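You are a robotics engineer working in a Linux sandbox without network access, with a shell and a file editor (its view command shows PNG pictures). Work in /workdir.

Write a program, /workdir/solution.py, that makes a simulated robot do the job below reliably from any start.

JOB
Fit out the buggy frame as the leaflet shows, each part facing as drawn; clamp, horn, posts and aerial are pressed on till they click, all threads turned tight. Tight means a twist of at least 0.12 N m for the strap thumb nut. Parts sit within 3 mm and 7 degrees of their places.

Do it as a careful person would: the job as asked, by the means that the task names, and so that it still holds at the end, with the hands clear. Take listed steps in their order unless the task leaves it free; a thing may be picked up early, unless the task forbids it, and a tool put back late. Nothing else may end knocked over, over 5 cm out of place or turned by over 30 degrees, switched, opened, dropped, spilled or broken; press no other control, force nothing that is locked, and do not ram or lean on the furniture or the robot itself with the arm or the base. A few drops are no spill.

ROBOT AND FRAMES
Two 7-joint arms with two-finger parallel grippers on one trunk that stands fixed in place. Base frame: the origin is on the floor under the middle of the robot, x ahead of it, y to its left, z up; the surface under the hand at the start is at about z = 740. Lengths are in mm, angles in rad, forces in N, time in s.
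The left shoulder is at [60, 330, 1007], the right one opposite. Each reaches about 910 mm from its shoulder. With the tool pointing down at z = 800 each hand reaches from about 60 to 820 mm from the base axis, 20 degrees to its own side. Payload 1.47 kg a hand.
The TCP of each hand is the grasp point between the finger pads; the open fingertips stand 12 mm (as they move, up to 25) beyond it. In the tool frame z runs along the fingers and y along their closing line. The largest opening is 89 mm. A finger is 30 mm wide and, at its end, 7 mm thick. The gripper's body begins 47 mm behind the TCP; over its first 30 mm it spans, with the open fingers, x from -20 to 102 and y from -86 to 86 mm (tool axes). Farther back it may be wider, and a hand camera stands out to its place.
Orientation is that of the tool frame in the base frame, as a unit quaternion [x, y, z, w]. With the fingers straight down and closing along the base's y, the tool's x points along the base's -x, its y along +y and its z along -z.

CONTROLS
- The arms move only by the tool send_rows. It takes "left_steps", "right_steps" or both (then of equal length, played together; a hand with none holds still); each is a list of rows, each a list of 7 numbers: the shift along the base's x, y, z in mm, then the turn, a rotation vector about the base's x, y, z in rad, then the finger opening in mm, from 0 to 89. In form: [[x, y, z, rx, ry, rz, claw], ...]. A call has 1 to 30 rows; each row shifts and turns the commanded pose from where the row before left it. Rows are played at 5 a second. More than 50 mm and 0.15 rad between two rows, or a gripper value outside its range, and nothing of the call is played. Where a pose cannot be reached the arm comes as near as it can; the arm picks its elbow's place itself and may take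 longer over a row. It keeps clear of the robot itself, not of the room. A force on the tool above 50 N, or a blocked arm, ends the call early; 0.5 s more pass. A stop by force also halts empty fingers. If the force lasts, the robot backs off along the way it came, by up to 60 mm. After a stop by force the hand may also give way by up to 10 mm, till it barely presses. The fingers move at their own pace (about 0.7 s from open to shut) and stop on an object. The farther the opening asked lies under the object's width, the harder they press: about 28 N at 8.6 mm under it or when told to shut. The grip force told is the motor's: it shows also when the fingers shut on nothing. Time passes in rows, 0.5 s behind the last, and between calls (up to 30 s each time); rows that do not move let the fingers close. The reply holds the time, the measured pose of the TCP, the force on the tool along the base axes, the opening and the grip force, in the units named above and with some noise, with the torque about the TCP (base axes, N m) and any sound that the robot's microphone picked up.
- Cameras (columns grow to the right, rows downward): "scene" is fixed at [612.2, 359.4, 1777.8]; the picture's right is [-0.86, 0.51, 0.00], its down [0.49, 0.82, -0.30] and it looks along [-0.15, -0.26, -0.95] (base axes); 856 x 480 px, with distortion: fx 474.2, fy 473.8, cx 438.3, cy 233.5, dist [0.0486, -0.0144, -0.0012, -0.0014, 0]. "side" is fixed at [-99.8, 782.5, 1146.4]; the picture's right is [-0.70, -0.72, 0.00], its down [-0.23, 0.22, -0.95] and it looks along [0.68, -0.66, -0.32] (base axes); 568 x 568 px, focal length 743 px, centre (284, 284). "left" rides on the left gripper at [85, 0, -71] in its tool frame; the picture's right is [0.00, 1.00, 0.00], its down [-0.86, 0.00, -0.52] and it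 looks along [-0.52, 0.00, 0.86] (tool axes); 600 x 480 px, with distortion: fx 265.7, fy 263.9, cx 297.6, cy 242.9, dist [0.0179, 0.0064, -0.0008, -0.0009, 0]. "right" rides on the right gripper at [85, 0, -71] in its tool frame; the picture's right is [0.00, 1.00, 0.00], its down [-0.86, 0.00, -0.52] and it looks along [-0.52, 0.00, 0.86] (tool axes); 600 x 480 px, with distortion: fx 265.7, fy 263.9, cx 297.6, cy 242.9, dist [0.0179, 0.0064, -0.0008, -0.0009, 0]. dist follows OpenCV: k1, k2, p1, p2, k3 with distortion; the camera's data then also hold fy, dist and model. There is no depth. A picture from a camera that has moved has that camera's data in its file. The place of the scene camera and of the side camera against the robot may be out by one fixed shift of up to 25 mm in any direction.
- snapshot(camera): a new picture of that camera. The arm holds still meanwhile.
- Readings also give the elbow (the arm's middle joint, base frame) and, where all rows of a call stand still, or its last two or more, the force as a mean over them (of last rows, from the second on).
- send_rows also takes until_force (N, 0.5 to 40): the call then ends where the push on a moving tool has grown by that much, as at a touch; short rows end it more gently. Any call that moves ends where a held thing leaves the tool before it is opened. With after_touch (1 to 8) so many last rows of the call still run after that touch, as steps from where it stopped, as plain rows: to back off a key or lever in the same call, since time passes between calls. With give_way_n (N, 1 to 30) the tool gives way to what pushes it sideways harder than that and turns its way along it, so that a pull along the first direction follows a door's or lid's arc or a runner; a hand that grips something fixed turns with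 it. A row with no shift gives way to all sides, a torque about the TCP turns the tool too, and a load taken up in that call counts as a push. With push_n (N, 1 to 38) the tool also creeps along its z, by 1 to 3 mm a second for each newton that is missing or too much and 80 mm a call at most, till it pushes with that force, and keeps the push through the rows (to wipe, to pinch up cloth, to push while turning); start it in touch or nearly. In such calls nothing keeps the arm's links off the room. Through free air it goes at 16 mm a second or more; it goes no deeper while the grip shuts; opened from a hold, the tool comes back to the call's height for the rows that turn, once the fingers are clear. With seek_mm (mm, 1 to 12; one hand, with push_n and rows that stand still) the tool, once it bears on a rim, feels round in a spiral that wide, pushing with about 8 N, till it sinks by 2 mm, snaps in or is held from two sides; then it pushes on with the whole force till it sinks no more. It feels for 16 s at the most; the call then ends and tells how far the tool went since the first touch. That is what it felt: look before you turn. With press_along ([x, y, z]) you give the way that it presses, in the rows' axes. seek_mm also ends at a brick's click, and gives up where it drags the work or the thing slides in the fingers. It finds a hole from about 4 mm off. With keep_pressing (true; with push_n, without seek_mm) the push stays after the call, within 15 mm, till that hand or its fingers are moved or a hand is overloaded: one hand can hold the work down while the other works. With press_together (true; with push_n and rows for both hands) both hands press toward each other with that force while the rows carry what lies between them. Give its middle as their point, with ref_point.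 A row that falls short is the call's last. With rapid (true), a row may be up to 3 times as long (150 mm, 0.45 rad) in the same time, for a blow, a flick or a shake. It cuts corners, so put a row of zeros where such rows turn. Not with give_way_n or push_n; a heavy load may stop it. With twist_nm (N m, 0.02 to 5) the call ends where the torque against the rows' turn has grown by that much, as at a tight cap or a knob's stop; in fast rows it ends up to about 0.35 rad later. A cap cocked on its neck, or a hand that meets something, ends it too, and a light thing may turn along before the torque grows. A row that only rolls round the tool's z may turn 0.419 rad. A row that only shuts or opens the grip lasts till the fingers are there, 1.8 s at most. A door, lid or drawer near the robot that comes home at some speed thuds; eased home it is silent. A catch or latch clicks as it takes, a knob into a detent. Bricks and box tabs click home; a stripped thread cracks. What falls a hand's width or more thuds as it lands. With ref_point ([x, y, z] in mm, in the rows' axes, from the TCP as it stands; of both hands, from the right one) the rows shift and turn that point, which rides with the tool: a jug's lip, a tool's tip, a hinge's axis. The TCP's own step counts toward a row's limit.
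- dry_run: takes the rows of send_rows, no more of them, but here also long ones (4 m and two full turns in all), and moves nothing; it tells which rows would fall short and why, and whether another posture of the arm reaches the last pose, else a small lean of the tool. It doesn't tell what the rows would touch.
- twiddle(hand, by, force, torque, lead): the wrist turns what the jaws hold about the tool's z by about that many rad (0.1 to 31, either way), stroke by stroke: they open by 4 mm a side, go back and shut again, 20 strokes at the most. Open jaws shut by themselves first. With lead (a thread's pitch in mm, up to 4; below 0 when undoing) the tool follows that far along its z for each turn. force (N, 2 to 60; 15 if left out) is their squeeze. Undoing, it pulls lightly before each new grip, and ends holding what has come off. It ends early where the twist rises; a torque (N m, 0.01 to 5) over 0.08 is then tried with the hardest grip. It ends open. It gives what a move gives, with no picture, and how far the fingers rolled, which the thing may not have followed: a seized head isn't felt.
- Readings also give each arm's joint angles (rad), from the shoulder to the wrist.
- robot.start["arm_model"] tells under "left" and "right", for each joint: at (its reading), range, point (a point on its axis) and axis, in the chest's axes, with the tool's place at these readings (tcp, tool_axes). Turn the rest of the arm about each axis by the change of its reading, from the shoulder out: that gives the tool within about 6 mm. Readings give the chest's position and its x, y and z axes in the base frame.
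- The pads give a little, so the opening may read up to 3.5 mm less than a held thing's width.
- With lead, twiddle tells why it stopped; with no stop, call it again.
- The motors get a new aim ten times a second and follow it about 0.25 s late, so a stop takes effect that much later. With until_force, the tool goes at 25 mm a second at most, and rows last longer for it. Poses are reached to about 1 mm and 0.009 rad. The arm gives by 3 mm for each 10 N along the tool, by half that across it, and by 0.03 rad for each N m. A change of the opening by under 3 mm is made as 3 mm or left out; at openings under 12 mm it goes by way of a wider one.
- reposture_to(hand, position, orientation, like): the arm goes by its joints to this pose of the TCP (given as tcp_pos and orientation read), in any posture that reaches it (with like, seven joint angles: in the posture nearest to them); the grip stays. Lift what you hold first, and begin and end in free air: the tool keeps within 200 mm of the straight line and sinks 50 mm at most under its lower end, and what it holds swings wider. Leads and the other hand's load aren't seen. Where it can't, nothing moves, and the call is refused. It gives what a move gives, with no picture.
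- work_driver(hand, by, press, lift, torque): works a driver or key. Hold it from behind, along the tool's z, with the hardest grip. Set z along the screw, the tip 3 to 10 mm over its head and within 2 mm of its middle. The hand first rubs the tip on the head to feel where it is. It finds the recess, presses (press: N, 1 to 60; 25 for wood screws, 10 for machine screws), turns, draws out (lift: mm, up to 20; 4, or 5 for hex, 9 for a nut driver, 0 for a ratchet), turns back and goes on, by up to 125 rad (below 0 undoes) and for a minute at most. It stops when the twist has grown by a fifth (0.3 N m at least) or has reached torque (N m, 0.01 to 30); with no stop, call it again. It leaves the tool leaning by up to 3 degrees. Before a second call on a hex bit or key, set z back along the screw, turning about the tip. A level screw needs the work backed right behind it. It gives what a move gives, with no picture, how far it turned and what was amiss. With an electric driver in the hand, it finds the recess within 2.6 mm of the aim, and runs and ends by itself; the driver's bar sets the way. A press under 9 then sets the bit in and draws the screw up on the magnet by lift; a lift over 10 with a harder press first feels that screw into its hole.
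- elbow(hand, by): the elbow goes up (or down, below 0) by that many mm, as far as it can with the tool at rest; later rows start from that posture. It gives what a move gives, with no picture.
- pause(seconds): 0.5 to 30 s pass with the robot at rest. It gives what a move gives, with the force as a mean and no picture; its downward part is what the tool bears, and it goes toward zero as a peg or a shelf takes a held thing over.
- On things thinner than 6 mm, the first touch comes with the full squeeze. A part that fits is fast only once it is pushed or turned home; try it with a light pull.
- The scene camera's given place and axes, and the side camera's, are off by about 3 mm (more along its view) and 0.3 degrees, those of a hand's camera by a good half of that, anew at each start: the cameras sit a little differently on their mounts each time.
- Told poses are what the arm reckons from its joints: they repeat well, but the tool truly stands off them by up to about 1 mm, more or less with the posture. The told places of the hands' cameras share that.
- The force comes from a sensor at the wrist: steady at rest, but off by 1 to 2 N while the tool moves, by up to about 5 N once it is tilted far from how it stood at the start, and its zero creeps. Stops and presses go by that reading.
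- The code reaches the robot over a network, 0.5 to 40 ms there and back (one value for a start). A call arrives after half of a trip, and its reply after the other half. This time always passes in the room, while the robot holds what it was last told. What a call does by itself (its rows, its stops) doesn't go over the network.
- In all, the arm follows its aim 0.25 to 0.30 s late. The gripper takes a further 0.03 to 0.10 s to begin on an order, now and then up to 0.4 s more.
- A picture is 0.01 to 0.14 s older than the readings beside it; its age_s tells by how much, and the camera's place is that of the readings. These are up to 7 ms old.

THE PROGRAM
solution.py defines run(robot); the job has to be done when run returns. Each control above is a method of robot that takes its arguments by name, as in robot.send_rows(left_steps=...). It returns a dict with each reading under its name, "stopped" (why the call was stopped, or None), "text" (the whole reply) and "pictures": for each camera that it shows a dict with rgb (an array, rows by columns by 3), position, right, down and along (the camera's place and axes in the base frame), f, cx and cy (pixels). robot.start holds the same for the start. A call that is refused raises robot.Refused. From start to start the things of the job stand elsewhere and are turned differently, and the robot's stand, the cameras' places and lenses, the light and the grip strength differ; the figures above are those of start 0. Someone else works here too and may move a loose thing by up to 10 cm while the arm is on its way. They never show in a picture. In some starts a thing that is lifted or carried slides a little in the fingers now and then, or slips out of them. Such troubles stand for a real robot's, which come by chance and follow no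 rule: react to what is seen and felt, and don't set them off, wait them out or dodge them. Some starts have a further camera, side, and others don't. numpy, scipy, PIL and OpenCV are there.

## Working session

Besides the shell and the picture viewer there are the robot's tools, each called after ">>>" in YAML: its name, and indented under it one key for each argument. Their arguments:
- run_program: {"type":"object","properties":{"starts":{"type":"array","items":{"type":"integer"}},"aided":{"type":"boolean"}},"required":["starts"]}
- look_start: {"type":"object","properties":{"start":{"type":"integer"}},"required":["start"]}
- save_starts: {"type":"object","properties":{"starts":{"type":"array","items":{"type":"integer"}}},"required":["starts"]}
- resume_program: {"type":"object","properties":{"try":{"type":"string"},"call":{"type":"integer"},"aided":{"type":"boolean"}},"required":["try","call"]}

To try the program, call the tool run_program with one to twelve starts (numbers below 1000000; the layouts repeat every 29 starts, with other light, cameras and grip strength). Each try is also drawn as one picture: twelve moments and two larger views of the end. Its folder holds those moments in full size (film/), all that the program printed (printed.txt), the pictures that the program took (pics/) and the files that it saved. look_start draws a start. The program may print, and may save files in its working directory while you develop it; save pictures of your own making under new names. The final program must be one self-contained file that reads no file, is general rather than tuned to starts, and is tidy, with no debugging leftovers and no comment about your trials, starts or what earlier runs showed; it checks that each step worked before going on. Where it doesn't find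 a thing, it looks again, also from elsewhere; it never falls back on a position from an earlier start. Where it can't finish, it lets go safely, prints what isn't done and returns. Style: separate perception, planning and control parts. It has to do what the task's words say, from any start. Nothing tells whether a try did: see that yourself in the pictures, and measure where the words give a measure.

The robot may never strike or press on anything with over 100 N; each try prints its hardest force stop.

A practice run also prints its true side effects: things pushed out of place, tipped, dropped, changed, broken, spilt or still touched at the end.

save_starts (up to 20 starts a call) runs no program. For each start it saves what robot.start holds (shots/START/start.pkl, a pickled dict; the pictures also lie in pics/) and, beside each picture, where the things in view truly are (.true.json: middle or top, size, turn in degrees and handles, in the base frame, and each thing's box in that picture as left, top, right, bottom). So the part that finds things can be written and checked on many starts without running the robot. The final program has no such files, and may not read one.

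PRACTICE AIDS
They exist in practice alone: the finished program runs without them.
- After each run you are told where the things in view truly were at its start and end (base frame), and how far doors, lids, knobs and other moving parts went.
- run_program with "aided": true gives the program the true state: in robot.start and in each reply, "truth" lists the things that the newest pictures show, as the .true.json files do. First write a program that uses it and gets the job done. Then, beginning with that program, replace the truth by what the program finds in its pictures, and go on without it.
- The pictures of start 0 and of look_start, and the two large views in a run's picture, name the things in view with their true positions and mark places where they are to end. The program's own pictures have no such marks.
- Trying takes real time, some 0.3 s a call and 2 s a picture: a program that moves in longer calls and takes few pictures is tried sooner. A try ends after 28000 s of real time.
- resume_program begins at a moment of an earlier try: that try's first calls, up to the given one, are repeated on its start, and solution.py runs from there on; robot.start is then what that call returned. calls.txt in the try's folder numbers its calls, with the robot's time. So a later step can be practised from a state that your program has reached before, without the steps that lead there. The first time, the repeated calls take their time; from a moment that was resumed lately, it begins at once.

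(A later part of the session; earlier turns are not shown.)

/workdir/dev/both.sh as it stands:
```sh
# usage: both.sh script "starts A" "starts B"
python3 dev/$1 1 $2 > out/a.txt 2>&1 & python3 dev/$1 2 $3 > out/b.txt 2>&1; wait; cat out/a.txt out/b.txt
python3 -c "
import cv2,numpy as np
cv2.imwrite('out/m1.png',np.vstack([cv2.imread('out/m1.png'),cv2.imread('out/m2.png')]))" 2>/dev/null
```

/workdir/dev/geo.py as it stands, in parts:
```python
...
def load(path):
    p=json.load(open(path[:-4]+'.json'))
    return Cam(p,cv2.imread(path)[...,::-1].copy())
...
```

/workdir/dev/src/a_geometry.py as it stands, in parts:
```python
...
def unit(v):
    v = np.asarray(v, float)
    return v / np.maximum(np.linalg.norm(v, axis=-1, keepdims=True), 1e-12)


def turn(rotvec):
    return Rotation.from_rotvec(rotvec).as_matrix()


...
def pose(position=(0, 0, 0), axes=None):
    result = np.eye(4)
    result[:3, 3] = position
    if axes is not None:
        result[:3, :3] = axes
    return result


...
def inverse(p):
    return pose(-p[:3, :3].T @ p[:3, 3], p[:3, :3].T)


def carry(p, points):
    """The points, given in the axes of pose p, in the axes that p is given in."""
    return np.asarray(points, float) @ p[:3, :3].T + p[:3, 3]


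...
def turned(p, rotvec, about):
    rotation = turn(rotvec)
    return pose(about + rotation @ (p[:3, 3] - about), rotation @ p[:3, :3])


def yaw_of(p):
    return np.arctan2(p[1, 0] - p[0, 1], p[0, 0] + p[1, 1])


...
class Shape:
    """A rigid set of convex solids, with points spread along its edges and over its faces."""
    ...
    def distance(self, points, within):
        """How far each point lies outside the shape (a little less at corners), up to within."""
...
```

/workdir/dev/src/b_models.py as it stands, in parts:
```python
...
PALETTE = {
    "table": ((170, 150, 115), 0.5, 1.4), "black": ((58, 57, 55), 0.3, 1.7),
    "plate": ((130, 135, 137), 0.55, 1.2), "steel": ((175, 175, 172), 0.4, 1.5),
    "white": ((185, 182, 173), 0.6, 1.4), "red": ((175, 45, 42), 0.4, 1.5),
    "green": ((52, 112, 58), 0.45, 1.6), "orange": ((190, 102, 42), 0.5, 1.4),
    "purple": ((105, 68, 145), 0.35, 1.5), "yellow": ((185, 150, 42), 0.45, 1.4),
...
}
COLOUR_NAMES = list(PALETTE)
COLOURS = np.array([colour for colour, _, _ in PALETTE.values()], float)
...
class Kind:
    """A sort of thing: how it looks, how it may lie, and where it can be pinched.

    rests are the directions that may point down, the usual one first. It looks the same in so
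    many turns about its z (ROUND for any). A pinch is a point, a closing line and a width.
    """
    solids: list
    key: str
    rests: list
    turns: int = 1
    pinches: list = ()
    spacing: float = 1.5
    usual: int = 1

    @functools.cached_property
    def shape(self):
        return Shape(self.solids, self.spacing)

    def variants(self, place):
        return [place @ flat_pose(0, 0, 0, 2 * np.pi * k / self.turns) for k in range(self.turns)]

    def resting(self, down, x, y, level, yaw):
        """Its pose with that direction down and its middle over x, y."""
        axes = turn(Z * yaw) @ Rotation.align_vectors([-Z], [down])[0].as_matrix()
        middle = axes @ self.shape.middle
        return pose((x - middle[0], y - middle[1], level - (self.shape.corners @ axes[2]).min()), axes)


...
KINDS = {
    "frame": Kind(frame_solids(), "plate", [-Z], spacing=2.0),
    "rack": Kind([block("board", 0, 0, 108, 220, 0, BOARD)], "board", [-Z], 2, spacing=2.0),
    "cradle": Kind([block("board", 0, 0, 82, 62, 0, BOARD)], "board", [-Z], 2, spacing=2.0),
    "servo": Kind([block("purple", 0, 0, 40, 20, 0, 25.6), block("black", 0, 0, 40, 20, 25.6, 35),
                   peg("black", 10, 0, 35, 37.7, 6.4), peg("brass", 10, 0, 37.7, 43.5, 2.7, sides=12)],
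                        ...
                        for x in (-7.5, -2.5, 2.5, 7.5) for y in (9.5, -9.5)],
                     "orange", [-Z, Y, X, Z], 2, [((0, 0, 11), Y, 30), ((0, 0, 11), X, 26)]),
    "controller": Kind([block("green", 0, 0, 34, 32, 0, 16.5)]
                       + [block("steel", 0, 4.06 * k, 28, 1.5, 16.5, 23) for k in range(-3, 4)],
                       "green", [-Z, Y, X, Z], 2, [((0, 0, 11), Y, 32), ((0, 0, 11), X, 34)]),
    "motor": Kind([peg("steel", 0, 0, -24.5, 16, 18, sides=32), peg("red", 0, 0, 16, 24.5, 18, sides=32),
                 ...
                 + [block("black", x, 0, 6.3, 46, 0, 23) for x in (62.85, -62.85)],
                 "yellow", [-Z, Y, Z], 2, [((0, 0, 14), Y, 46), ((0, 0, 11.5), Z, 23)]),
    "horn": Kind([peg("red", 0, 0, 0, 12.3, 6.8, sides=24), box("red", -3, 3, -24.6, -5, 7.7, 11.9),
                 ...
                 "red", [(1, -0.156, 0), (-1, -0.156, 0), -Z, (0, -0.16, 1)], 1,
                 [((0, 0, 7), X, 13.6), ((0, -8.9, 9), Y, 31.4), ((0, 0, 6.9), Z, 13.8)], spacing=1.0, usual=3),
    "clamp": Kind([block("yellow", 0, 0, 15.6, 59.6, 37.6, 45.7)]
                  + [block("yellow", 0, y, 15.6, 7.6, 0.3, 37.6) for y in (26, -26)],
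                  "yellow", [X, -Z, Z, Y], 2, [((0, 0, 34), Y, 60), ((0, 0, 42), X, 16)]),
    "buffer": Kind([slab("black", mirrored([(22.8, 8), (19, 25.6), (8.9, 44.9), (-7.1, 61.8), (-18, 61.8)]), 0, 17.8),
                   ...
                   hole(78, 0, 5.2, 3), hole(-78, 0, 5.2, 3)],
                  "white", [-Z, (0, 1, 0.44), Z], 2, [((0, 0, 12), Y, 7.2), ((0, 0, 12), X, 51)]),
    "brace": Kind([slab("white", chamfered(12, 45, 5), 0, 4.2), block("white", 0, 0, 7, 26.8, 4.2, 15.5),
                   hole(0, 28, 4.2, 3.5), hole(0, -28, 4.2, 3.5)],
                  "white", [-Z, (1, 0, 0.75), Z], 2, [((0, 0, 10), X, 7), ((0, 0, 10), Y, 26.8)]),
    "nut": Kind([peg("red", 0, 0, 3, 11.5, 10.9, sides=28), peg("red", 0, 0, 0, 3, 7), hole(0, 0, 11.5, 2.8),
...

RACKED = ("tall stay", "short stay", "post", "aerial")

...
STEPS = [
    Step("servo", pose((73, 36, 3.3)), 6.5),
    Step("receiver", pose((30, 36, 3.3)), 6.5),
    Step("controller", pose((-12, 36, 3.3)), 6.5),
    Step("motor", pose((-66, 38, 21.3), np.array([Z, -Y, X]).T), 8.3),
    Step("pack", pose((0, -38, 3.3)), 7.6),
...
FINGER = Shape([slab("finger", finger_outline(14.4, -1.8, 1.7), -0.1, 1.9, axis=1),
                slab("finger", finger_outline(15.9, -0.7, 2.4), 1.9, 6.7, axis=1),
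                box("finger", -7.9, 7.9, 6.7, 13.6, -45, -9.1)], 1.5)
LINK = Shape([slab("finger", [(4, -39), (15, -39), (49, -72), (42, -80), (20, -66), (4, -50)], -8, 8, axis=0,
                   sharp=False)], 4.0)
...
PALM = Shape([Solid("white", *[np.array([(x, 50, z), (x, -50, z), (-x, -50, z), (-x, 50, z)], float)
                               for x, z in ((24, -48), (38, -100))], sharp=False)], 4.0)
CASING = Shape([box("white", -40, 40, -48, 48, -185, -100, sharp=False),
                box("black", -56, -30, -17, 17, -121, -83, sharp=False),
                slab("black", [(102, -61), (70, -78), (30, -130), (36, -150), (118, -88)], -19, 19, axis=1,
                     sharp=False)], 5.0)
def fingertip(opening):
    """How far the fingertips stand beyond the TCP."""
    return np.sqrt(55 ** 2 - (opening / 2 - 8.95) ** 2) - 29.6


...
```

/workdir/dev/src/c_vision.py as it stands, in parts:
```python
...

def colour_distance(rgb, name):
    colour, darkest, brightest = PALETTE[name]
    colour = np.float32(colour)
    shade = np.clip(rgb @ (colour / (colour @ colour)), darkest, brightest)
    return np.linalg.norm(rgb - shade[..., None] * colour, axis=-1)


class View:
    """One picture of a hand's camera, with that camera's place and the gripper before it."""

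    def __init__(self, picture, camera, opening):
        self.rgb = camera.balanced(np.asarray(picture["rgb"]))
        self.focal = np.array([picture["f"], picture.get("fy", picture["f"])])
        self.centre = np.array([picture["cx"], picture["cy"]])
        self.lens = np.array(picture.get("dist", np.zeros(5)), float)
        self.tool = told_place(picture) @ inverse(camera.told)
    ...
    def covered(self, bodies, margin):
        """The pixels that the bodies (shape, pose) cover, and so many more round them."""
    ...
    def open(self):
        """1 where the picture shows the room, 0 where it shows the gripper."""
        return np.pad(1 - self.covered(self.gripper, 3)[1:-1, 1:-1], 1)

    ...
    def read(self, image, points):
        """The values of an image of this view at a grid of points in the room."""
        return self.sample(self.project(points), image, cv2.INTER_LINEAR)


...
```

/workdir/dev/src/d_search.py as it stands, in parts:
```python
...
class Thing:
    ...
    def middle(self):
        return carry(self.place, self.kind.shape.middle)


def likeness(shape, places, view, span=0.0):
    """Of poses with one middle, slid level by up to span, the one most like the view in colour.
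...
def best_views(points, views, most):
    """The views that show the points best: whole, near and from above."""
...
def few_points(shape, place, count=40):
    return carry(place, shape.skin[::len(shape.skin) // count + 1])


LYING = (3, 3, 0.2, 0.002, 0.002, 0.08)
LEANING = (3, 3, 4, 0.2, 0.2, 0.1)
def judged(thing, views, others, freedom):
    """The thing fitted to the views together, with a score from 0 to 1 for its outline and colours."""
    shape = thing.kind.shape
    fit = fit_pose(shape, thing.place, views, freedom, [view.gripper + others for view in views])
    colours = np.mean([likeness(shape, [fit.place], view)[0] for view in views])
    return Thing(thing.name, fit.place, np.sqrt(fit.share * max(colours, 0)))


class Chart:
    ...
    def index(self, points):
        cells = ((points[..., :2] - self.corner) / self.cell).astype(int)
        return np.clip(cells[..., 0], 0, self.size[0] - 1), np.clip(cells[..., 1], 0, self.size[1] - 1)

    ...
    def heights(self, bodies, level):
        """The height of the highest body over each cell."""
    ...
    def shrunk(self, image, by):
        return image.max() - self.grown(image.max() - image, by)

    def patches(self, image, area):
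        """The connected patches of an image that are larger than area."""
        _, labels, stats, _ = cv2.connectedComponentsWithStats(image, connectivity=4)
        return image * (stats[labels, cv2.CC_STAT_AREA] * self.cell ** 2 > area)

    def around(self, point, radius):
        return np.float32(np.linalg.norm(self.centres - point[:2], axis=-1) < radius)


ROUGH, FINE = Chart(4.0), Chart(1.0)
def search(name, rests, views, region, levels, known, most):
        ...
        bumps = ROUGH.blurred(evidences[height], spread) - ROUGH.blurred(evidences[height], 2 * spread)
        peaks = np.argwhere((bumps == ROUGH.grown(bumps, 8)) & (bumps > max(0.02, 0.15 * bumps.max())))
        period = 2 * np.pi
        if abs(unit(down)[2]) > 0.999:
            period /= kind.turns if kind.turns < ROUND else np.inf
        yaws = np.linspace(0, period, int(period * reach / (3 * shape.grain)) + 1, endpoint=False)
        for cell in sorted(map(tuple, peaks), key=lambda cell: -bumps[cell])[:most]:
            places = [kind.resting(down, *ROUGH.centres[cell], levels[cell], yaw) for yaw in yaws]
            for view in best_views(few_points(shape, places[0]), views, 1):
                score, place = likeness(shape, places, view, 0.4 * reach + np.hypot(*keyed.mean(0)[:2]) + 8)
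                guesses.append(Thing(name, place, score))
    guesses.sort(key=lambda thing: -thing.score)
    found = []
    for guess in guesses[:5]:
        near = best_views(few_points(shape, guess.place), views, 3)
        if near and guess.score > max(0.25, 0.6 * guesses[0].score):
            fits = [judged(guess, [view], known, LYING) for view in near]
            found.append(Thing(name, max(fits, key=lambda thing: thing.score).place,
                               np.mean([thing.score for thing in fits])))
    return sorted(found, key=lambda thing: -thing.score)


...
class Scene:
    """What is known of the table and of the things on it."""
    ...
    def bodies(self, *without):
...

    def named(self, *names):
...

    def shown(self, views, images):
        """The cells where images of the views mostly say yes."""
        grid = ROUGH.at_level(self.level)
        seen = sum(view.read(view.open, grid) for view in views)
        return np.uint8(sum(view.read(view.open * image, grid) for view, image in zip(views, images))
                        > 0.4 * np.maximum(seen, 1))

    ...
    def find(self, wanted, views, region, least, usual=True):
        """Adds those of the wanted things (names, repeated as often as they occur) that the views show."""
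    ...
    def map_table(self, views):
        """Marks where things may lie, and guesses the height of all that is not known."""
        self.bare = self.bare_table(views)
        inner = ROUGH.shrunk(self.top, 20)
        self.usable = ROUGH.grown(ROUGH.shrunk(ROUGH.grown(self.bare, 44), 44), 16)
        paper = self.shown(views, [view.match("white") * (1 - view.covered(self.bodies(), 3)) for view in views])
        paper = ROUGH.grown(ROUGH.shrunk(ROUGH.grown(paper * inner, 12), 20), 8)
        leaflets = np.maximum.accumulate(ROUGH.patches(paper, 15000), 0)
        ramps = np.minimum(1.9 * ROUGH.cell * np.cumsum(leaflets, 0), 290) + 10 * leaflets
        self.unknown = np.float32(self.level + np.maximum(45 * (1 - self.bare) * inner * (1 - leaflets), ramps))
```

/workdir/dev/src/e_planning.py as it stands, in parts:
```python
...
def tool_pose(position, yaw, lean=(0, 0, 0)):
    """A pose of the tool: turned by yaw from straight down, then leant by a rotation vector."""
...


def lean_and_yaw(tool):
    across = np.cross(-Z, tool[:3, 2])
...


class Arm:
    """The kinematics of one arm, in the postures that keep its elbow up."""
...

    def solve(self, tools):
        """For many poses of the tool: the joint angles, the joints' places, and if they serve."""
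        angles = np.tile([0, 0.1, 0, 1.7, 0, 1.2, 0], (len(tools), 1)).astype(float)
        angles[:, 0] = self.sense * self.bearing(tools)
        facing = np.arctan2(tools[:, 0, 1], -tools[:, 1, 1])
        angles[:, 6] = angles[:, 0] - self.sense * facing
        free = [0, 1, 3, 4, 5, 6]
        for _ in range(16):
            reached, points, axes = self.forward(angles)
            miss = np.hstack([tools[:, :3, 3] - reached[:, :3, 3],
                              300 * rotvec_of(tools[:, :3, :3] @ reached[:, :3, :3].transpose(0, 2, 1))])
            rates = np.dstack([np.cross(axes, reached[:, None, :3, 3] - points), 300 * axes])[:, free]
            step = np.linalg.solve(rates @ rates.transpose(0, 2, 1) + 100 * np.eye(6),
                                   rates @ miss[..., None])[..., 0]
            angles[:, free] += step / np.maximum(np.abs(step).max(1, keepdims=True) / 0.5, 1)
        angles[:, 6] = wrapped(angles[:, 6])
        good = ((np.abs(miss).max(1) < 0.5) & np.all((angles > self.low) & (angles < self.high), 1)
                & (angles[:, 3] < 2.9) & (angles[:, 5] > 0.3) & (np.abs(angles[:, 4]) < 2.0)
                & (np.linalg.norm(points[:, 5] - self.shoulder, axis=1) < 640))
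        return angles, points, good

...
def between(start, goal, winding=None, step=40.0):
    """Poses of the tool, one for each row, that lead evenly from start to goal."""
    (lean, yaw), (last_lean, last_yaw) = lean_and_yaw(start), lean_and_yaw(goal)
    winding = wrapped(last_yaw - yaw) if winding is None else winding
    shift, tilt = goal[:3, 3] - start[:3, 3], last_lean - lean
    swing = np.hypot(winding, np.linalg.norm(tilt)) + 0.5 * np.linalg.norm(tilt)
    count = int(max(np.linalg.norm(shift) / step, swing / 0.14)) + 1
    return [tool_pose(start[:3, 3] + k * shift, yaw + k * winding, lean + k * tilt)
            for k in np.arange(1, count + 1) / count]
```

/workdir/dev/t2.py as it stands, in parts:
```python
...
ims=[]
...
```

View /workdir/out/m3.png

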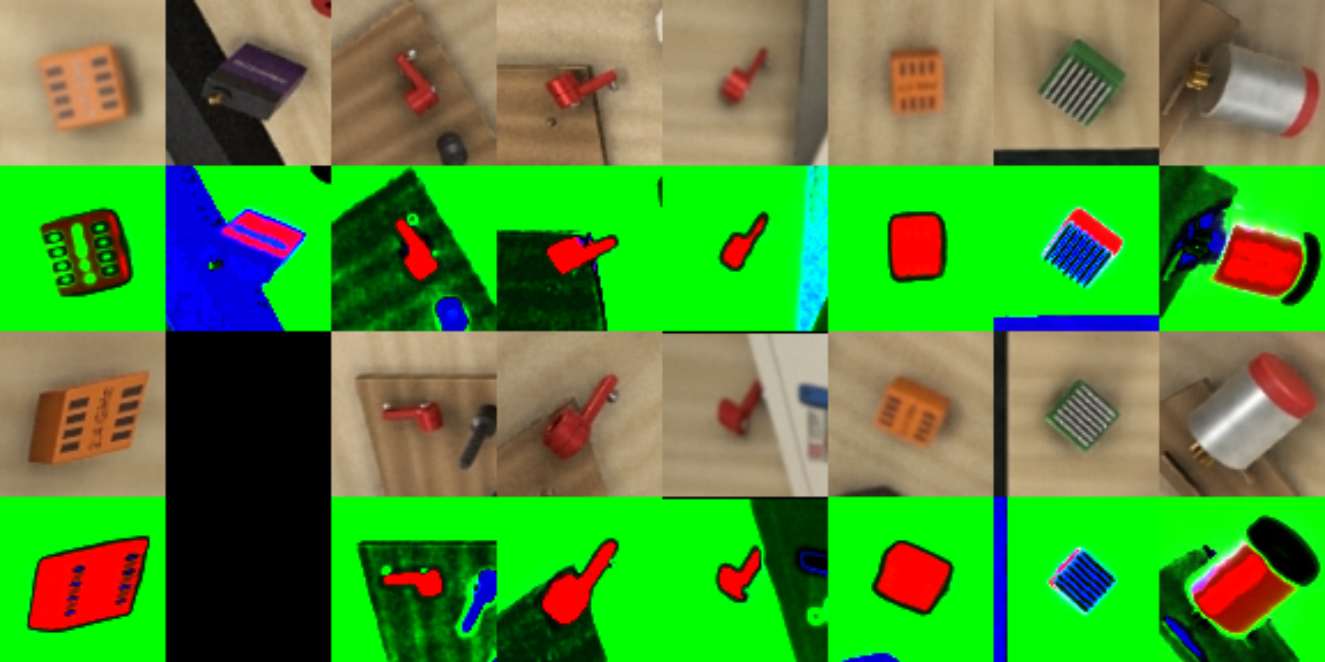

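```bash
cd /workdir; python3 - <<'E'
p='dev/src/c_vision.py'; s=open(p).read()
a=s.index('def colour_distance'); b=s.index('class View:')
s=s[:a]+'''def colour_distance(rgb, name):
    """How far pixels are from a colour of the palette, allowing for shade and, if it is vivid, for sheen."""
    colour, darkest, brightest = PALETTE[name]
    colour, sheen = np.float32(colour), 0
    if name in VIVID:
        pale = 1 - colour * colour.sum() / (colour @ colour)
        sheen = np.clip(rgb @ (pale / (pale @ pale)), 0, 50)
        rgb = rgb - sheen[..., None]
    miss = rgb - np.clip(rgb @ (colour / (colour @ colour)), darkest, brightest)[..., None] * colour
    return np.sqrt(np.einsum("ijk,ijk->ij", miss, miss)) + 0.2 * sheen


'''+s[b:]
open(p,'w').write(s)
p='dev/src/b_models.py'; s=open(p).read()
s=s.replace('COLOUR_NAMES = list(PALETTE)','VIVID = ("red", "green", "orange", "purple", "blue")\nCOLOUR_NAMES = list(PALETTE)')
open(p,'w').write(s)
p='dev/src/d_search.py'; s=open(p).read()
s=s.replace('''            for view in best_views(few_points(shape, places[0]), views, 1):
                score, place = likeness(shape, places, view, 0.4 * reach + np.hypot(*keyed.mean(0)[:2]) + 8)
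                guesses.append(Thing(name, place, score))
''','''            span = 0.4 * reach + np.hypot(*keyed.mean(0)[:2]) + 8
            for view in best_views(few_points(shape, places[0]), views, 2):
                score, place = likeness(shape, places, view, span)
                guesses.append(Thing(name, place, score))
''')
s=s.replace('guesses[:5]','guesses[:6]')
s=s.replace('''            fits = [judged(guess, [view], known, LYING) for view in near]
            found.append(Thing(name, max(fits, key=lambda thing: thing.score).place,
                               np.mean([thing.score for thing in fits])))
''','''            fits = sorted((judged(guess, [view], known, LYING) for view in near), key=lambda thing: -thing.score)
            found.append(Thing(name, fits[0].place, np.mean([thing.score for thing in fits[:2]])))
''')
open(p,'w').write(s)
E
export OMP_NUM_THREADS=1 OPENBLAS_NUM_THREADS=1; bash dev/both.sh t2.py "0 3 4 6" "7 22 24 28"
```

```text
0 32 missing [] 
3 32 missing [] motor 0.56 1.7
4 31 missing [] motor 0.62 6.4
6 30 missing ['motor'] 
7 29 missing [] short stay 0.85 4.6|tall stay 0.78 7.4|horn 0.71 5.1
22 29 missing [] nut 0.86 4.3|nut 0.68 4.9
24 31 missing [] 
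28 29 missing ['servo'] 
```

View /workdir/out/m1.png

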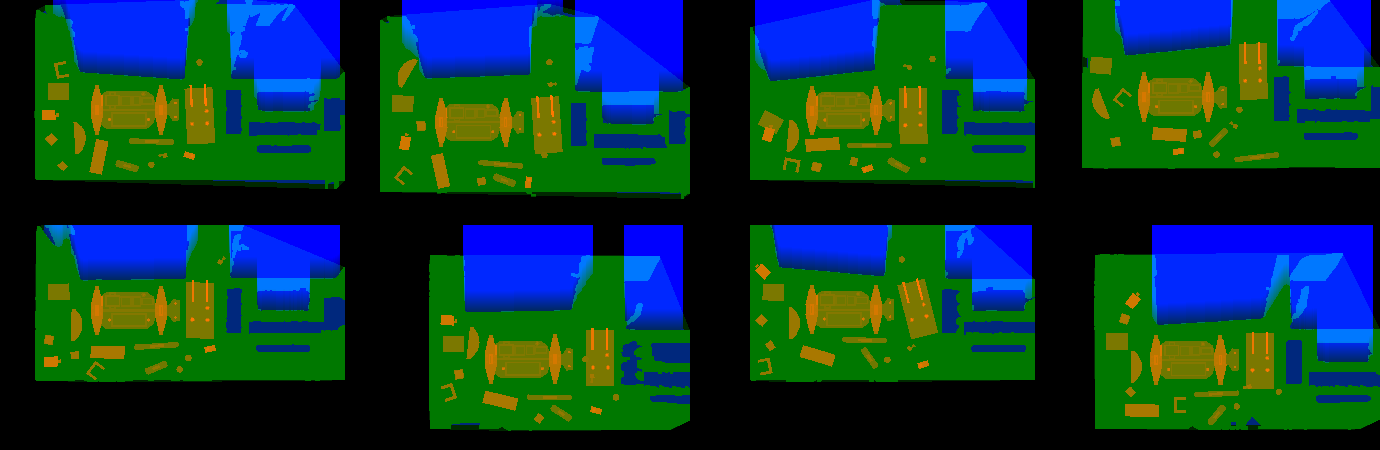

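```bash
cd /workdir; python3 - <<'E'
p='dev/src/d_search.py'; s=open(p).read()
s=s.replace('ROUGH.patches(paper, 15000)','ROUGH.patches(paper, 22000)')
s+='''
    def unsettled(self, thing):
        """Whether a thing is at the edge of another, so that it may lean."""
        under = ROUGH.heights([other.body for other in self.things if other is not thing
                               and other.kind.shape.radius > thing.kind.shape.radius], self.level)
        return np.ptp(under[ROUGH.index(carry(thing.place, thing.kind.shape.skin))]) > 2

    def refit(self, thing, views):
        """Brings a loose thing's pose up to date from close views; tells if they show it there."""
        others = self.bodies(thing)
        best = judged(thing, views, others, LYING)
        if self.unsettled(thing) or best.score < 0.6:
            tilts = [np.zeros(3)] + [angle * turn(Z * way) @ X for angle in (0.35, 0.8) * (len(views) > 1)
                                     for way in np.arange(6) * np.pi / 3]
            for tilt in tilts[:1 if thing.kind.shape.radius > 25 else None]:
                start = Thing(thing.name, turned(thing.place, tilt, thing.middle))
                leaning = judged(judged(start, views, others, LEANING), views, others, LEANING)
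                if leaning.score > best.score + 0.03:
                    best = leaning
        if best.score > 0.5:
            thing.place, thing.score = best.place, best.score
        return best.score > 0.5

    def review(self, view, centre, *without):
        """Follows the loose things round a point that have moved, and forgets those that are gone."""
        for thing in self.named(*(step.name for step in STEPS)):
            points = few_points(*thing.body)
            if thing.seated or thing in without or np.linalg.norm(thing.middle - centre) > 150:
                continue
            free = view.open * (1 - view.covered(self.bodies(thing, *self.named("rack", "cradle")), 0))
            if view.read(free, points[None]).mean() > 0.8:
                if likeness(thing.kind.shape, [thing.place], view, 8)[0] < 0.25:
                    self.things.remove(thing)
                    self.find([thing.name], [view], ROUGH.around(thing.middle, 130), 0.55)
'''
open(p,'w').write(s)
p='dev/src/b_models.py'; s=open(p).read()
s=s.replace('''[((0, 0, 7), X, 13.6), ((0, -8.9, 9), Y, 31.4), ((0, 0, 6.9), Z, 13.8)], spacing=1.0, usual=3),''',
'''[((0, 0, 7), X, 13.6), ((-1.3, -8.8, 9.8), (0.154, 0.988, 0), 31.6),
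                  ((1.3, -8.8, 9.8), (-0.154, 0.988, 0), 31.6), ((0, 0, 6.9), Z, 13.8)], spacing=1.0, usual=3),''')
s=s.replace('''[((0, 0, 34), Y, 60), ((0, 0, 42), X, 16)]),''','''[((0, 0, 34), Y, 59.6), ((0, 0, 41), X, 15.6), ((0, 0, 41.6), Z, 8.1)]),''')
open(p,'w').write(s)
p='dev/src/e_planning.py'; s=open(p).read()
s=s.replace('def solve(self, tools):','def solve(self, tools, span=638):').replace('axis=1) < 640))','axis=1) < span))').replace('return angles, points, good','return angles, good')
s=s.replace('''        """For many poses of the tool: the joint angles, the joints' places, and if they serve."""''','''        """For many poses of the tool: the joint angles, and if they serve."""''')
s+='''

PLAY = 12    # how much wider than a thing the fingers come to it
RELEASE = 7  # and leave it


@functools.cache
def grips_of(name):
    """The ways to hold a thing: the tool's poses in its axes, the widths, and how poor each grip is."""
    kind, tools, widths, costs = KINDS[name], [], [], []
    skin = kind.shape.skin[::len(kind.shape.skin) // 400 + 1]
    for number, (point, line, width) in enumerate(kind.pinches):
        line = unit(line)
        first = -Z if abs(line[2]) < 0.9 else X
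        for angle, side in itertools.product(np.radians(np.arange(0, 360, 10)), (1, -1)):
            along = turn(line * angle) @ first
            axes = np.array([np.cross(side * line, along), side * line, along]).T
            local = (skin - point) @ axes
            wide = local[np.abs(local[:, 1]) > width / 2 + 0.8]
            for depth, offset in itertools.product((4.5, 6, 9, 13), (0, 6, -6, 9, -9, 11, -11)):
                tcp = np.array([offset, 0, depth - fingertip(width)])
                if np.any((np.abs(wide[:, 0] - offset) < 17.5) & (wide[:, 2] < depth + 1.5)):
                    continue
                behind = local[local[:, 2] < tcp[2] - 40] - tcp
                if min(PALM.distance(behind, 6).min(initial=6), CASING.distance(behind, 6).min(initial=6)) < 6:
                    continue
                tools.append(pose(point + axes @ tcp, axes))
                widths.append(width)
                costs.append(0.5 * max(8 - min(depth - 1.8, 14.4 - abs(offset)), 0) + 0.05 * abs(offset)
                             - 0.02 * depth + 0.7 * number)
    return np.array(tools), np.array(widths), np.array(costs)


def spread(solids, spacing):
    """Points on the faces and edges of solids."""
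    shape = Shape(solids, spacing / 1.5)
    points = np.vstack([shape.corners, shape.edge_points, shape.skin])
    return points[np.unique(np.round(points / spacing), axis=0, return_index=True)[1]]


class Terrain:
    """The heights of all that the gripper has to keep clear of."""

    FINGERS = np.vstack([FINGER.corners, FINGER.edge_points[::3]])
    LINKS = spread(LINK.solids, 12)
    BODY = spread(PALM.solids + CASING.solids + [peg("white", 0, 0, -290, -185, 55, sides=12)], 16)

    def __init__(self, scene, *without):
        self.known = FINE.heights(scene.bodies(*without), scene.level)
        unknown = cv2.resize(scene.unknown, FINE.size[::-1], interpolation=cv2.INTER_NEAREST)
        self.heights = np.maximum(self.known, unknown)
        self.near, self.wide = (cv2.dilate(self.heights, np.ones((size, size))) for size in (3, 17))

    @staticmethod
    def over(heights, tools, points):
        """For each pose of the tool, how high its lowest point is over the heights."""
        points = points @ tools[:, :3, :3].transpose(0, 2, 1) + tools[:, None, :3, 3]
        return (points[..., 2] - heights[FINE.index(points)]).min(1)

    def clearances(self, tools, openings, heights):
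        """How far the fingers are over the given heights, and the rest of the gripper over the widened ones."""
        openings = np.broadcast_to(openings, len(tools))
        tips = np.c_[0 * openings, openings / 2, fingertip(openings)][:, None]
        fingers, links = (np.hstack([points + tips, (points + tips) * (1, -1, 1)])
                          for points in (self.FINGERS, self.LINKS))
        return (self.over(heights, tools, fingers),
                np.minimum(self.over(self.wide, tools, links), self.over(self.wide, tools, self.BODY)))

    def admits(self, tools, widths, play):
        """Whether the gripper can close at these poses, and come there with its fingers opened by play."""
        good = np.ones(len(tools), bool)
        for back, wider in ((0, 0), (0, play), (12, play), (30, play), (60, play)):
            some = np.flatnonzero(good)
            fingers, body = self.clearances(tools[some] @ pose(-back * Z), np.minimum(widths[some] + wider, 89),
                                            self.near)
            good[some] = (fingers > 0.8) & (body > 5)
        return good


@dataclass
class Leg:
    """One pick and put: by which hand, with which grip, and from and to which poses of the thing."""
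    side: str
    grip: np.ndarray
    width: float
    source: np.ndarray
    target: np.ndarray
    cost: float
    last: bool = True


class Planner:
    """Chooses hands, grips and resting places that take a thing to its seat."""

    def __init__(self, arms, scene, thing, step):
        self.arms, self.scene, self.thing, self.step = arms, scene, thing, step
        self.terrain = Terrain(scene, thing)
        self.grips, self.widths, self.costs = grips_of(thing.name)

    def stances(self, arm, places, extra):
        """The cost of each grip at each pose of the thing, as far as it is quickly told."""
        tools = places[:, None] @ self.grips
        tilt = np.arccos(np.clip(-tools[..., 2, 2], -1, 1))
        roll = np.abs(tools[..., 2, 1])
        span = np.linalg.norm(tools[..., :3, 3] - 250 * tools[..., :3, 2] - arm.shoulder, axis=-1)
        lowest = (tools[..., 2, 3] + fingertip(self.widths) * tools[..., 2, 2] - 12 * np.abs(tools[..., 2, 0])
                  - self.widths / 2 * roll)
        costs = (3 * tilt + 6 * roll + np.maximum(span - 560, 0) / 60 + np.maximum(300 - span, 0) / 40
                 + np.reshape(extra, (-1, 1)))
        good = ((tilt < 1.25) & (tools[..., 2, 0] > -0.7) & (span < 680) & (span > 170)
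                & (lowest > self.scene.level - 1))
        return np.where(good, costs, np.inf)

    def checked(self, arm, places, costs, some, play):
        """For some grips the cheapest pose of the thing at which each really serves, and that cost."""
        costs = costs[:, some].copy()
        costs[np.argsort(np.argsort(costs, 0), 0) >= 16] = np.inf
        at, by = np.nonzero(np.isfinite(costs))
        tools = places[at] @ self.grips[some[by]]
        good = self.terrain.admits(tools, self.widths[some[by]], play)
        for poses in (tools, tools + pose(60 * Z) - np.eye(4)):
            if good.any():
                good[good] = arm.solve(poses[good])[1]
        costs[at[~good], by[~good]] = np.inf
        return costs.argmin(0), costs.min(0)

    def leg(self, sources, targets, extra, allowed, sides):
        """The cheapest leg between one of the sources and one of the targets."""
        best = None
        for side, favour in sides.items():
            arm = self.arms[side]
            picks, puts = self.stances(arm, sources, 0), self.stances(arm, targets, extra)
            bounds = np.where(allowed, self.costs + picks.min(0) + puts.min(0) + favour, np.inf)
            order = np.argsort(bounds)[:np.isfinite(bounds).sum()]
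            for some in np.array_split(order, len(order) // 30 + 1):
                if not len(some) or (best and bounds[some[0]] >= best.cost):
                    break
                source, pick = self.checked(arm, sources, picks, some, PLAY)
                source, pick, some = (a[np.isfinite(pick)] for a in (source, pick, some))
                target, put = self.checked(arm, targets, puts, some, RELEASE)
                for i, cost in enumerate(self.costs[some] + pick + put + favour):
                    if cost < (best.cost if best else np.inf):
                        best = Leg(side, self.grips[some[i]], self.widths[some[i]], sources[source[i]],
                                   targets[target[i]], cost)
        return best

    def direct(self, place, sides):
        """The leg that takes the thing from a pose straight to its seat."""
        kind, allowed = self.thing.kind, True
        if self.step.fastening == "thread":
            allowed = (self.grips[:, 2, 2] < -0.999) & (np.abs(self.grips[:, 0, 3]) < 0.1)
        return self.leg(np.array(kind.variants(place)), np.array(kind.variants(self.scene.seat(self.step))), 0,
                        allowed, sides)

    def spots(self):
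        """Free places on the table within easy reach, each with its cost."""
        scene = self.scene
        free = scene.bare * ROUGH.shrunk(scene.top, 12) * (scene.unknown <= scene.level)
        free[ROUGH.heights(scene.bodies(self.thing), scene.level) > scene.level] = 0
        room = cv2.distanceTransform(free, cv2.DIST_L2, 5) * ROUGH.cell - max(self.thing.kind.shape.radius, 22)
        handy = (np.array([420.0, scene.seat(self.step)[1, 3]]) + self.thing.middle[:2] * (0, 0.3)) / (1, 1.3)
        costs = np.where(room > 8, np.linalg.norm(ROUGH.centres - handy, axis=-1) / 100
                         + np.maximum(30 - room, 0) / 10, np.inf)
        spots = []
        while len(spots) < 6 and np.isfinite(costs.min()):
            cell = np.unravel_index(costs.argmin(), costs.shape)
            spots.append((ROUGH.centres[cell], costs[cell]))
            costs[ROUGH.around(ROUGH.centres[cell], 70) > 0] = np.inf
        return spots

    def relay(self, sides):
        """A leg to a place on the table from which the seat is easier to reach."""
        kind, level = self.thing.kind, self.scene.level
        sources = np.array(kind.variants(self.thing.place))
        seated = -self.step.seat[2, :3]
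        yaws = np.arange(12) * np.pi / 6
        spots, fallback = self.spots(), None
        for down in sorted(kind.rests, key=lambda down: -unit(down) @ seated):
            stands = kind.stands if np.array_equal(down, -Z) and kind.stands else [(down, 0, 0)]
            for spot, _ in spots:
                targets = np.array([kind.resting(tipped, *spot, level + drop, yaw)
                                    for yaw in yaws for tipped, drop, _ in stands])
                extra = np.array([cost for _ in yaws for _, _, cost in stands], float)
                for _ in range(4):
                    leg = self.leg(sources, targets, extra, True, sides)
                    if not leg:
                        break
                    leg.last = False
                    number = np.abs(targets - leg.target).sum((1, 2)).argmin() // len(stands)
                    if self.direct(kind.resting(down, *spot, level, yaws[number]), dict.fromkeys(self.arms, 0)):
                        return leg
                    fallback = fallback or leg
                    extra[number * len(stands):(number + 1) * len(stands)] = np.inf
        return fallback

    def plan(self, sides):
        return self.direct(self.thing.place, sides) or self.relay(sides)


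def rows_along(corners):
    """Poses of the tool, one for each row, through corners given as (pose, change of yaw to it)."""
    return [tool for (start, _), (goal, winding) in zip(corners, corners[1:])
            for tool in between(start, goal, winding)]


def way(arm, start, angles, goal, opening, load, terrain):
    """Poses of the tool from start to goal over the things, and round the leaflets if need be."""
    winding = arm.winding(start, angles, goal, arm.solve(goal[None])[0][0])
    (lean, yaw), (last_lean, _) = lean_and_yaw(start), lean_and_yaw(goal)
    best = np.inf, None
    for rise, pull in itertools.product((0, 25, 50, 80, 120, 170), (0, 70, 150, 250)):
        cruise = max(start[2, 3], goal[2, 3]) + rise
        ends = [np.r_[tool[:2, 3], cruise] for tool in (start, goal)]
        inner = [end + unit((arm.shoulder - end) * (1, 0.3, 0)) * min(pull, max(end[0] - 380, 0)) for end in ends]
        corners = [(start, 0)] + [(tool_pose(place, yaw, lean), 0) for place in (ends[0], inner[0])]
        corners += [(tool_pose(inner[1], yaw + winding, last_lean), winding),
                    (tool_pose(ends[1], yaw + winding, last_lean), 0), (goal, 0)]
        tools = rows_along(corners)
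        if len(tools) >= best[0]:
            continue
        halves = np.array([half for a, b in zip([start] + tools, tools)
                           for half in between(a, b, step=14)])
        gaps = np.minimum(*terrain.clearances(halves, opening, terrain.wide))
        if load is not None:
            gaps = np.minimum(gaps, terrain.over(terrain.wide, halves, load))
        aside = np.minimum(*(np.linalg.norm(halves[:, :2, 3] - tool[:2, 3], axis=1)
                             + 100 * np.abs(halves[:, :3, :3] - tool[:3, :3]).max((1, 2)) for tool in (start, goal)))
        cost = len(tools) + 5 * np.where(aside > 2, np.minimum(18, 4 + aside / 2) - gaps, 0).max(initial=0)
        if cost < best[0]:
            cost += 10 * (~arm.solve(np.array(tools), 646)[1]).sum()
            best = min(best, (cost, tools), key=lambda pair: pair[0])
    return best[1]
'''
s=s.replace('''    count = int(max(np.linalg.norm(shift) / step, swing / 0.14)) + 1''','''    count = int(np.ceil(max(np.linalg.norm(shift) / step, swing / 0.14) - 1e-4))''')
s=s.replace("for k in np.arange(1, count + 1) / count]","for k in np.arange(1, count + 1) / max(count, 1)]")
open(p,'w').write(s)
p='dev/src/d_search.py'; s=open(p).read()
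s=s.replace('''    def shown(self, views, images):''','''    def seat(self, step):
        """Where a step's part has to end; the horn goes where the servo really sits."""
        if step.name == "horn":
            servo = self.named("servo")[0].place
            return pose(carry(servo, SPLINE), self.named("frame")[0].place[:3, :3])
        return self.named("frame")[0].place @ step.seat

    def shown(self, views, images):''')
open(p,'w').write(s)
p='dev/src/b_models.py'; s=open(p).read()
s=s.replace("    usual: int = 1\n","    usual: int = 1\n    stands: list = ()\n")
s=s.replace("spacing=1.0, usual=3),","""spacing=1.0, usual=3,
                 stands=[(-Z, 0, 0), (-Z, 7, 9), ((0.4, 0, -0.92), 0, 2), ((-0.4, 0, -0.92), 0, 2)]),""")
s=s.replace('RACKED = (','SPLINE = (10, 0, 37.7)\nRACKED = (')
open(p,'w').write(s)
E
cat > dev/t_plan.py <<'E'
from lib import *
def load_scene(s):
    d=pickle.load(open(f'out/scene{s%29}.pkl','rb')); sc=Scene.__new__(Scene); sc.__dict__.update(d); sc.things=[Thing(*t) for t in d['things']]
    st=pickle.load(open(f'shots/{s%29}/start.pkl','rb'))
    return sc,{h:Arm(st,h) for h in ('left','right')}
def desc(l):
    t=lambda p:int(round(np.degrees(np.arccos(np.clip(-(p@l.grip)[2,2],-1,1)))))
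    return f"{l.side[0]}{l.width:.0f}:{t(l.source)}/{t(l.target)}({l.cost:.0f})"
if __name__=='__main__':
  for s in [int(a) for a in sys.argv[2:]]:
    sc,arms=load_scene(s); out=[]; T0=time.time()
    for step in STEPS:
        th=[t for t in sc.named(step.name) if not t.seated]
        if not th: out.append(step.name+' MISSING'); continue
        th=th[0]; txt=step.name+' '; t0=time.time()
        for k in range(4):
            l=Planner(arms,sc,th,step).plan(dict.fromkeys(arms,0))
            if not l: txt+='NONE'; break
            txt+=desc(l)
            if l.last: break
            th.place=l.target
            down=-th.place[2,:3]; d=max(th.kind.rests,key=lambda r:unit(r)@down)
            th.place=th.kind.resting(d,*th.middle[:2],740,0); th.place=turned(th.place,Z*yaw_of(l.target@inverse(th.place)),th.middle)
        th.place=sc.seat(step); th.seated=True
        dt=time.time()-t0
        if k or dt>4 or not l or l.cost>6: out.append(txt+f' {dt:.0f}s')
    print(s,round(time.time()-T0),' | '.join(out))
E
export OMP_NUM_THREADS=1 OPENBLAS_NUM_THREADS=1; bash dev/both.sh t_plan.py "0 3 4 6" "7 22 24 28"
```

```text
Traceback (most recent call last):
  File "/workdir/dev/t_plan.py", line 17, in <module>
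    l=Planner(arms,sc,th,step).plan(dict.fromkeys(arms,0))
  File "/workdir/dev/src/e_planning.py", line 284, in plan
    return self.direct(self.thing.place, sides) or self.relay(sides)
           ~~~~~~~~~~~^^^^^^^^^^^^^^^^^^^^^^^^^
  File "/workdir/dev/src/e_planning.py", line 239, in direct
    return self.leg(np.array(kind.variants(place)), np.array(kind.variants(self.scene.seat(self.step))), 0,
           ~~~~~~~~^^^^^^^^^^^^^^^^^^^^^^^^^^^^^^^^^^^^^^^^^^^^^^^^^^^^^^^^^^^^^^^^^^^^^^^^^^^^^^^^^^^^^^^^
  File "/workdir/dev/src/e_planning.py", line 219, in leg
    picks, puts = self.stances(arm, sources, 0), self.stances(arm, targets, extra)
                  ~~~~~~~~~~~~^^^^^^^^^^^^^^^^^
  File "/workdir/dev/src/e_planning.py", line 189, in stances
    tools = places[:, None] @ self.grips
            ~~~~~~~~~~~~~~~~^~~~~~~~~~~~
ValueError: matmul: Input operand 1 has a mismatch in its core dimension 0, with gufunc signature (n?,k),(k,m?)->(n?,m?) (size 0 is different from 4)
Traceback (most recent call last):
  File "/workdir/dev/t_plan.py", line 17, in <module>
    l=Planner(arms,sc,th,step).plan(dict.fromkeys(arms,0))
  File "/workdir/dev/src/e_planning.py", line 284, in plan
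    return self.direct(self.thing.place, sides) or self.relay(sides)
           ~~~~~~~~~~~^^^^^^^^^^^^^^^^^^^^^^^^^
  File "/workdir/dev/src/e_planning.py", line 239, in direct
    return self.leg(np.array(kind.variants(place)), np.array(kind.variants(self.scene.seat(self.step))), 0,
           ~~~~~~~~^^^^^^^^^^^^^^^^^^^^^^^^^^^^^^^^^^^^^^^^^^^^^^^^^^^^^^^^^^^^^^^^^^^^^^^^^^^^^^^^^^^^^^^^
  File "/workdir/dev/src/e_planning.py", line 219, in leg
    picks, puts = self.stances(arm, sources, 0), self.stances(arm, targets, extra)
                  ~~~~~~~~~~~~^^^^^^^^^^^^^^^^^
  File "/workdir/dev/src/e_planning.py", line 189, in stances
    tools = places[:, None] @ self.grips
            ~~~~~~~~~~~~~~~~^~~~~~~~~~~~
ValueError: matmul: Input operand 1 has a mismatch in its core dimension 0, with gufunc signature (n?,k),(k,m?)->(n?,m?) (size 0 is different from 4)
```

```bash
cd /workdir; python3 - <<'E'
import sys; sys.path.insert(0,'dev')
from lib import *
for n,k in KINDS.items():
    if k.pinches:
        t=time.time(); g,w,c=grips_of(n); print(n,len(g),np.unique(w,return_counts=True),round(time.time()-t,1))
print([len(x) for x in (Terrain.FINGERS,Terrain.LINKS,Terrain.BODY)])
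E
```

```text
servo 4032 (array([20, 40]), array([2016, 2016])) 0.1
receiver 4032 (array([26, 30]), array([2016, 2016])) 0.1
controller 4032 (array([32, 34]), array([2016, 2016])) 0.1
motor 2016 (array([36]), array([2016])) 0.1
pack 2268 (array([23, 46]), array([1026, 1242])) 0.1
horn 7216 (array([13.6, 13.8, 31.6]), array([2016, 1168, 4032])) 0.1
clamp 4208 (array([ 8.1, 15.6, 59.6]), array([ 176, 2016, 2016])) 0.1
buffer 2932 (array([17.8, 40.8]), array([1480, 1452])) 0.1
strap 62 (array([ 7.2, 51. ]), array([30, 32])) 0.0
brace 0 (array([], dtype=float64), array([], dtype=int64)) 0.0
nut 2016 (array([21.8]), array([2016])) 0.0
tall stay 2016 (array([5]), array([2016])) 0.0
short stay 2016 (array([5]), array([2016])) 0.0
post 3010 (array([ 6.9, 13.8]), array([ 994, 2016])) 0.1
aerial 2872 (array([ 3. , 12.4]), array([1150, 1722])) 0.1
[204, 28, 380]
```

```bash
cd /workdir; sed -i 's/\[((0, 0, 12), Y, 7.2), ((0, 0, 12), X, 51)\]/[((0, 0, 14.5), Y, 7.2), ((0, 0, 14.5), X, 51)]/; s/\[((0, 0, 10), X, 7), ((0, 0, 10), Y, 26.8)\]/[((0, 0, 13.4), X, 7), ((0, 0, 13.4), Y, 26.8)]/' dev/src/b_models.py; sed -i 's/product((4.5, 6, 9, 13)/product((4.5, 6, 7.5, 11)/' dev/src/e_planning.py
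export OMP_NUM_THREADS=1 OPENBLAS_NUM_THREADS=1; bash dev/both.sh t_plan.py "0 3 4 6" "7 22 24 28"
```

```text
Still running in the background as job /tmp/bash_jobs.1000/aabbdacb91bd (pid 3312).
```

```bash
cd /workdir; kill -- -$(cat /tmp/bash_jobs.1000/aabbdacb91bd/pid); cat out/a.txt out/b.txt; sed -i 's/        dt=time.time()-t0/        dt=time.time()-t0\n        if os.environ.get("V"): print(txt,round(dt,1),flush=True)/' dev/t_plan.py; V=1 OMP_NUM_THREADS=1 timeout 150 python3 dev/t_plan.py 1 0
```

```text
servo l20:0/0(1) 0.6
```

```bash
cd /workdir; python3 - <<'E'
p='dev/src/e_planning.py'; s=open(p).read()
a=s.index('class Planner:'); b=s.index('def rows_along')
s=s[:a]+'''class Stances:
    """For one arm and each grip, the best of some poses of a thing; closely checked only on demand."""

    def __init__(self, planner, side, places, play, extra=0.0):
        self.planner, self.arm, self.places, self.play = planner, planner.arms[side], np.array(places), play
        tools = self.places[:, None] @ planner.grips
        tilt = np.arccos(np.clip(-tools[..., 2, 2], -1, 1))
        roll = np.abs(tools[..., 2, 1])
        span = np.linalg.norm(tools[..., :3, 3] - 250 * tools[..., :3, 2] - self.arm.shoulder, axis=-1)
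        lowest = (tools[..., 2, 3] + fingertip(planner.widths) * tools[..., 2, 2] - 13.5 * np.abs(tools[..., 2, 0])
                  - planner.widths / 2 * roll)
        good = ((tilt < 1.25) & (tools[..., 2, 0] > -0.7) & (span < 660) & (span > 170)
                & (lowest > planner.scene.level))
        self.costs = np.where(good, 3 * tilt + 6 * roll + np.maximum(span - 560, 0) / 60
                              + np.maximum(300 - span, 0) / 40 + np.reshape(extra, (-1, 1)), np.inf)
        self.sure = np.zeros(self.costs.shape, bool)

    def check(self, grips):
        """Tries the cheapest poses for these grips against the terrain and the arm's reach."""
        doubtful = np.where(self.sure[:, grips], np.inf, self.costs[:, grips])
        doubtful[np.argsort(np.argsort(doubtful, 0), 0) >= 4] = np.inf
        at, by = np.nonzero(doubtful < np.where(self.sure[:, grips], self.costs[:, grips], np.inf).min(0))
        by = grips[by]
        tools = self.places[at] @ self.planner.grips[by]
        good = self.planner.terrain.admits(tools, self.planner.widths[by], self.play)
        for poses in (tools, tools + pose(60 * Z) - np.eye(4)):
            if good.any():
                good[good] = self.arm.solve(poses[good])[1]
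        self.sure[at, by] = True
        self.costs[at[~good], by[~good]] = np.inf


class Planner:
    """Chooses hands, grips and resting places that take a thing to its seat."""

    def __init__(self, arms, scene, thing, step, favours):
        self.arms, self.scene, self.thing, self.step, self.favours = arms, scene, thing, step, favours
        self.terrain = Terrain(scene, thing)
        self.grips, self.widths, self.costs = grips_of(thing.name)
        self.picks = self.stances(thing.kind.variants(thing.place), PLAY)
        self.seats = self.stances(thing.kind.variants(scene.seat(step)), RELEASE)
        if step.fastening == "thread":
            for seats in self.seats.values():
                seats.costs[:, (self.grips[:, 2, 2] > -0.999) | (np.abs(self.grips[:, 0, 3]) > 0.1)] = np.inf

    def stances(self, places, play, extra=0.0):
        return {side: Stances(self, side, places, play, extra) for side in self.arms}

    def leg(self, picks, puts):
        """The cheapest leg from one of the picks to one of the puts."""
        while True:
            totals = {side: self.costs + picks[side].costs.min(0) + puts[side].costs.min(0) + self.favours[side]
                      for side in self.arms}
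            side = min(totals, key=lambda side: totals[side].min())
            order = np.argsort(totals[side])[:min(40, np.isfinite(totals[side]).sum())]
            if not len(order):
                return None
            ends = picks[side], puts[side]
            chosen = [end.costs[:, order[0]].argmin() for end in ends]
            doubtful = [end for end, at in zip(ends, chosen) if not end.sure[at, order[0]]]
            if not doubtful:
                return Leg(side, self.grips[order[0]], self.widths[order[0]],
                           *(end.places[at] for end, at in zip(ends, chosen)), totals[side][order[0]])
            doubtful[0].check(order)

    def spots(self):
        """Some free places on the table, the handiest first."""
        scene = self.scene
        free = scene.bare * ROUGH.shrunk(scene.top, 12) * (scene.unknown <= scene.level)
        free[ROUGH.heights(scene.bodies(self.thing), scene.level) > scene.level] = 0
        room = cv2.distanceTransform(free, cv2.DIST_L2, 5) * ROUGH.cell - max(self.thing.kind.shape.radius, 22)
        handy = np.array([420.0, 0.7 * scene.seat(self.step)[1, 3] + 0.3 * self.thing.middle[1]])
        costs = np.where(room > 8, np.linalg.norm(ROUGH.centres - handy, axis=-1) + 10 * np.maximum(30 - room, 0),
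                         np.inf)
        for _ in range(5):
            if np.isfinite(costs.min()):
                spot = ROUGH.centres[np.unravel_index(costs.argmin(), costs.shape)]
                costs[ROUGH.around(spot, 70) > 0] = np.inf
                yield spot

    def relay(self):
        """A leg to a place on the table from which the seat is easier to reach."""
        kind, level, fallback = self.thing.kind, self.scene.level, None
        yaws = np.arange(12) * np.pi / 6
        for down in sorted(kind.rests, key=lambda down: unit(down) @ self.step.seat[2, :3]):
            stands = kind.stands if np.array_equal(down, -Z) and kind.stands else [(down, 0, 0)]
            for spot in self.spots():
                puts = self.stances([kind.resting(tipped, *spot, level + drop, yaw)
                                     for yaw in yaws for tipped, drop, _ in stands],
                                    RELEASE, [cost for _ in yaws for _, _, cost in stands])
                while leg := self.leg(self.picks, puts):
                    leg.last, fallback = False, fallback or leg
                    number = np.abs(puts[leg.side].places - leg.target).sum((1, 2)).argmin() // len(stands)
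                    rested = kind.resting(down, *spot, level, yaws[number])
                    if self.leg(self.stances(kind.variants(rested), PLAY), self.seats):
                        return leg
                    for put in puts.values():
                        put.costs[number * len(stands):(number + 1) * len(stands)] = np.inf
        return fallback

    def plan(self):
        return self.leg(self.picks, self.seats) or self.relay()


'''+s[b:]
open(p,'w').write(s)
p='dev/src/b_models.py'; s=open(p).read()
s=s.replace('[((0, 0, 11), Y, 30), ((0, 0, 11), X, 26)]','[((0, 0, 15.5), Y, 30), ((0, 0, 15.5), X, 26)]')
s=s.replace('[((0, 0, 11), Y, 32), ((0, 0, 11), X, 34)]','[((0, 0, 15.5), Y, 32), ((0, 0, 15.5), X, 34)]')
s=s.replace('[((0, 0, 14), Y, 46), ((0, 0, 11.5), Z, 23)]','[((0, 0, 17), Y, 46), ((0, 0, 11.5), Z, 23)]')
open(p,'w').write(s)
E
sed -i 's/Planner(arms,sc,th,step).plan(dict.fromkeys(arms,0))/Planner(arms,sc,th,step,dict.fromkeys(arms,0)).plan()/' dev/t_plan.py; V=1 OMP_NUM_THREADS=1 timeout 200 python3 dev/t_plan.py 1 0
```

```text
servo l20:0/0(1) 0.6
receiver l30:0/0(2) 0.2
controller l32:0/0(2) 0.2
motor l36:0/0(1) 0.2
pack l46:0/0(1) 0.3
horn l32:0/67(9)l32:0/0(3) 0.7
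clamp l8:10/10(6)r60:40/50(8) 0.6
buffer l41:0/0(1)l41:0/0(1)l41:0/0(1)l41:0/0(1) 7.5
strap l7:0/0(1) 0.2
brace r7:0/0(1) 0.2
nut l22:0/0(2) 0.2
nut r22:20/20(6)l22:0/0(1) 0.4
tall stay r5:0/0(0)l5:0/0(-0) 0.5
short stay r5:10/10(1) 0.2
post r7:0/0(1) 0.3
post r7:0/0(0) 0.2
aerial r3:10/10(3) 0.3
0 13 horn l32:0/67(9)l32:0/0(3) 1s | clamp l8:10/10(6)r60:40/50(8) 1s | buffer l41:0/0(1)l41:0/0(1)l41:0/0(1)l41:0/0(1) 7s | nut r22:20/20(6)l22:0/0(1) 0s | tall stay r5:0/0(0)l5:0/0(-0) 0s
```

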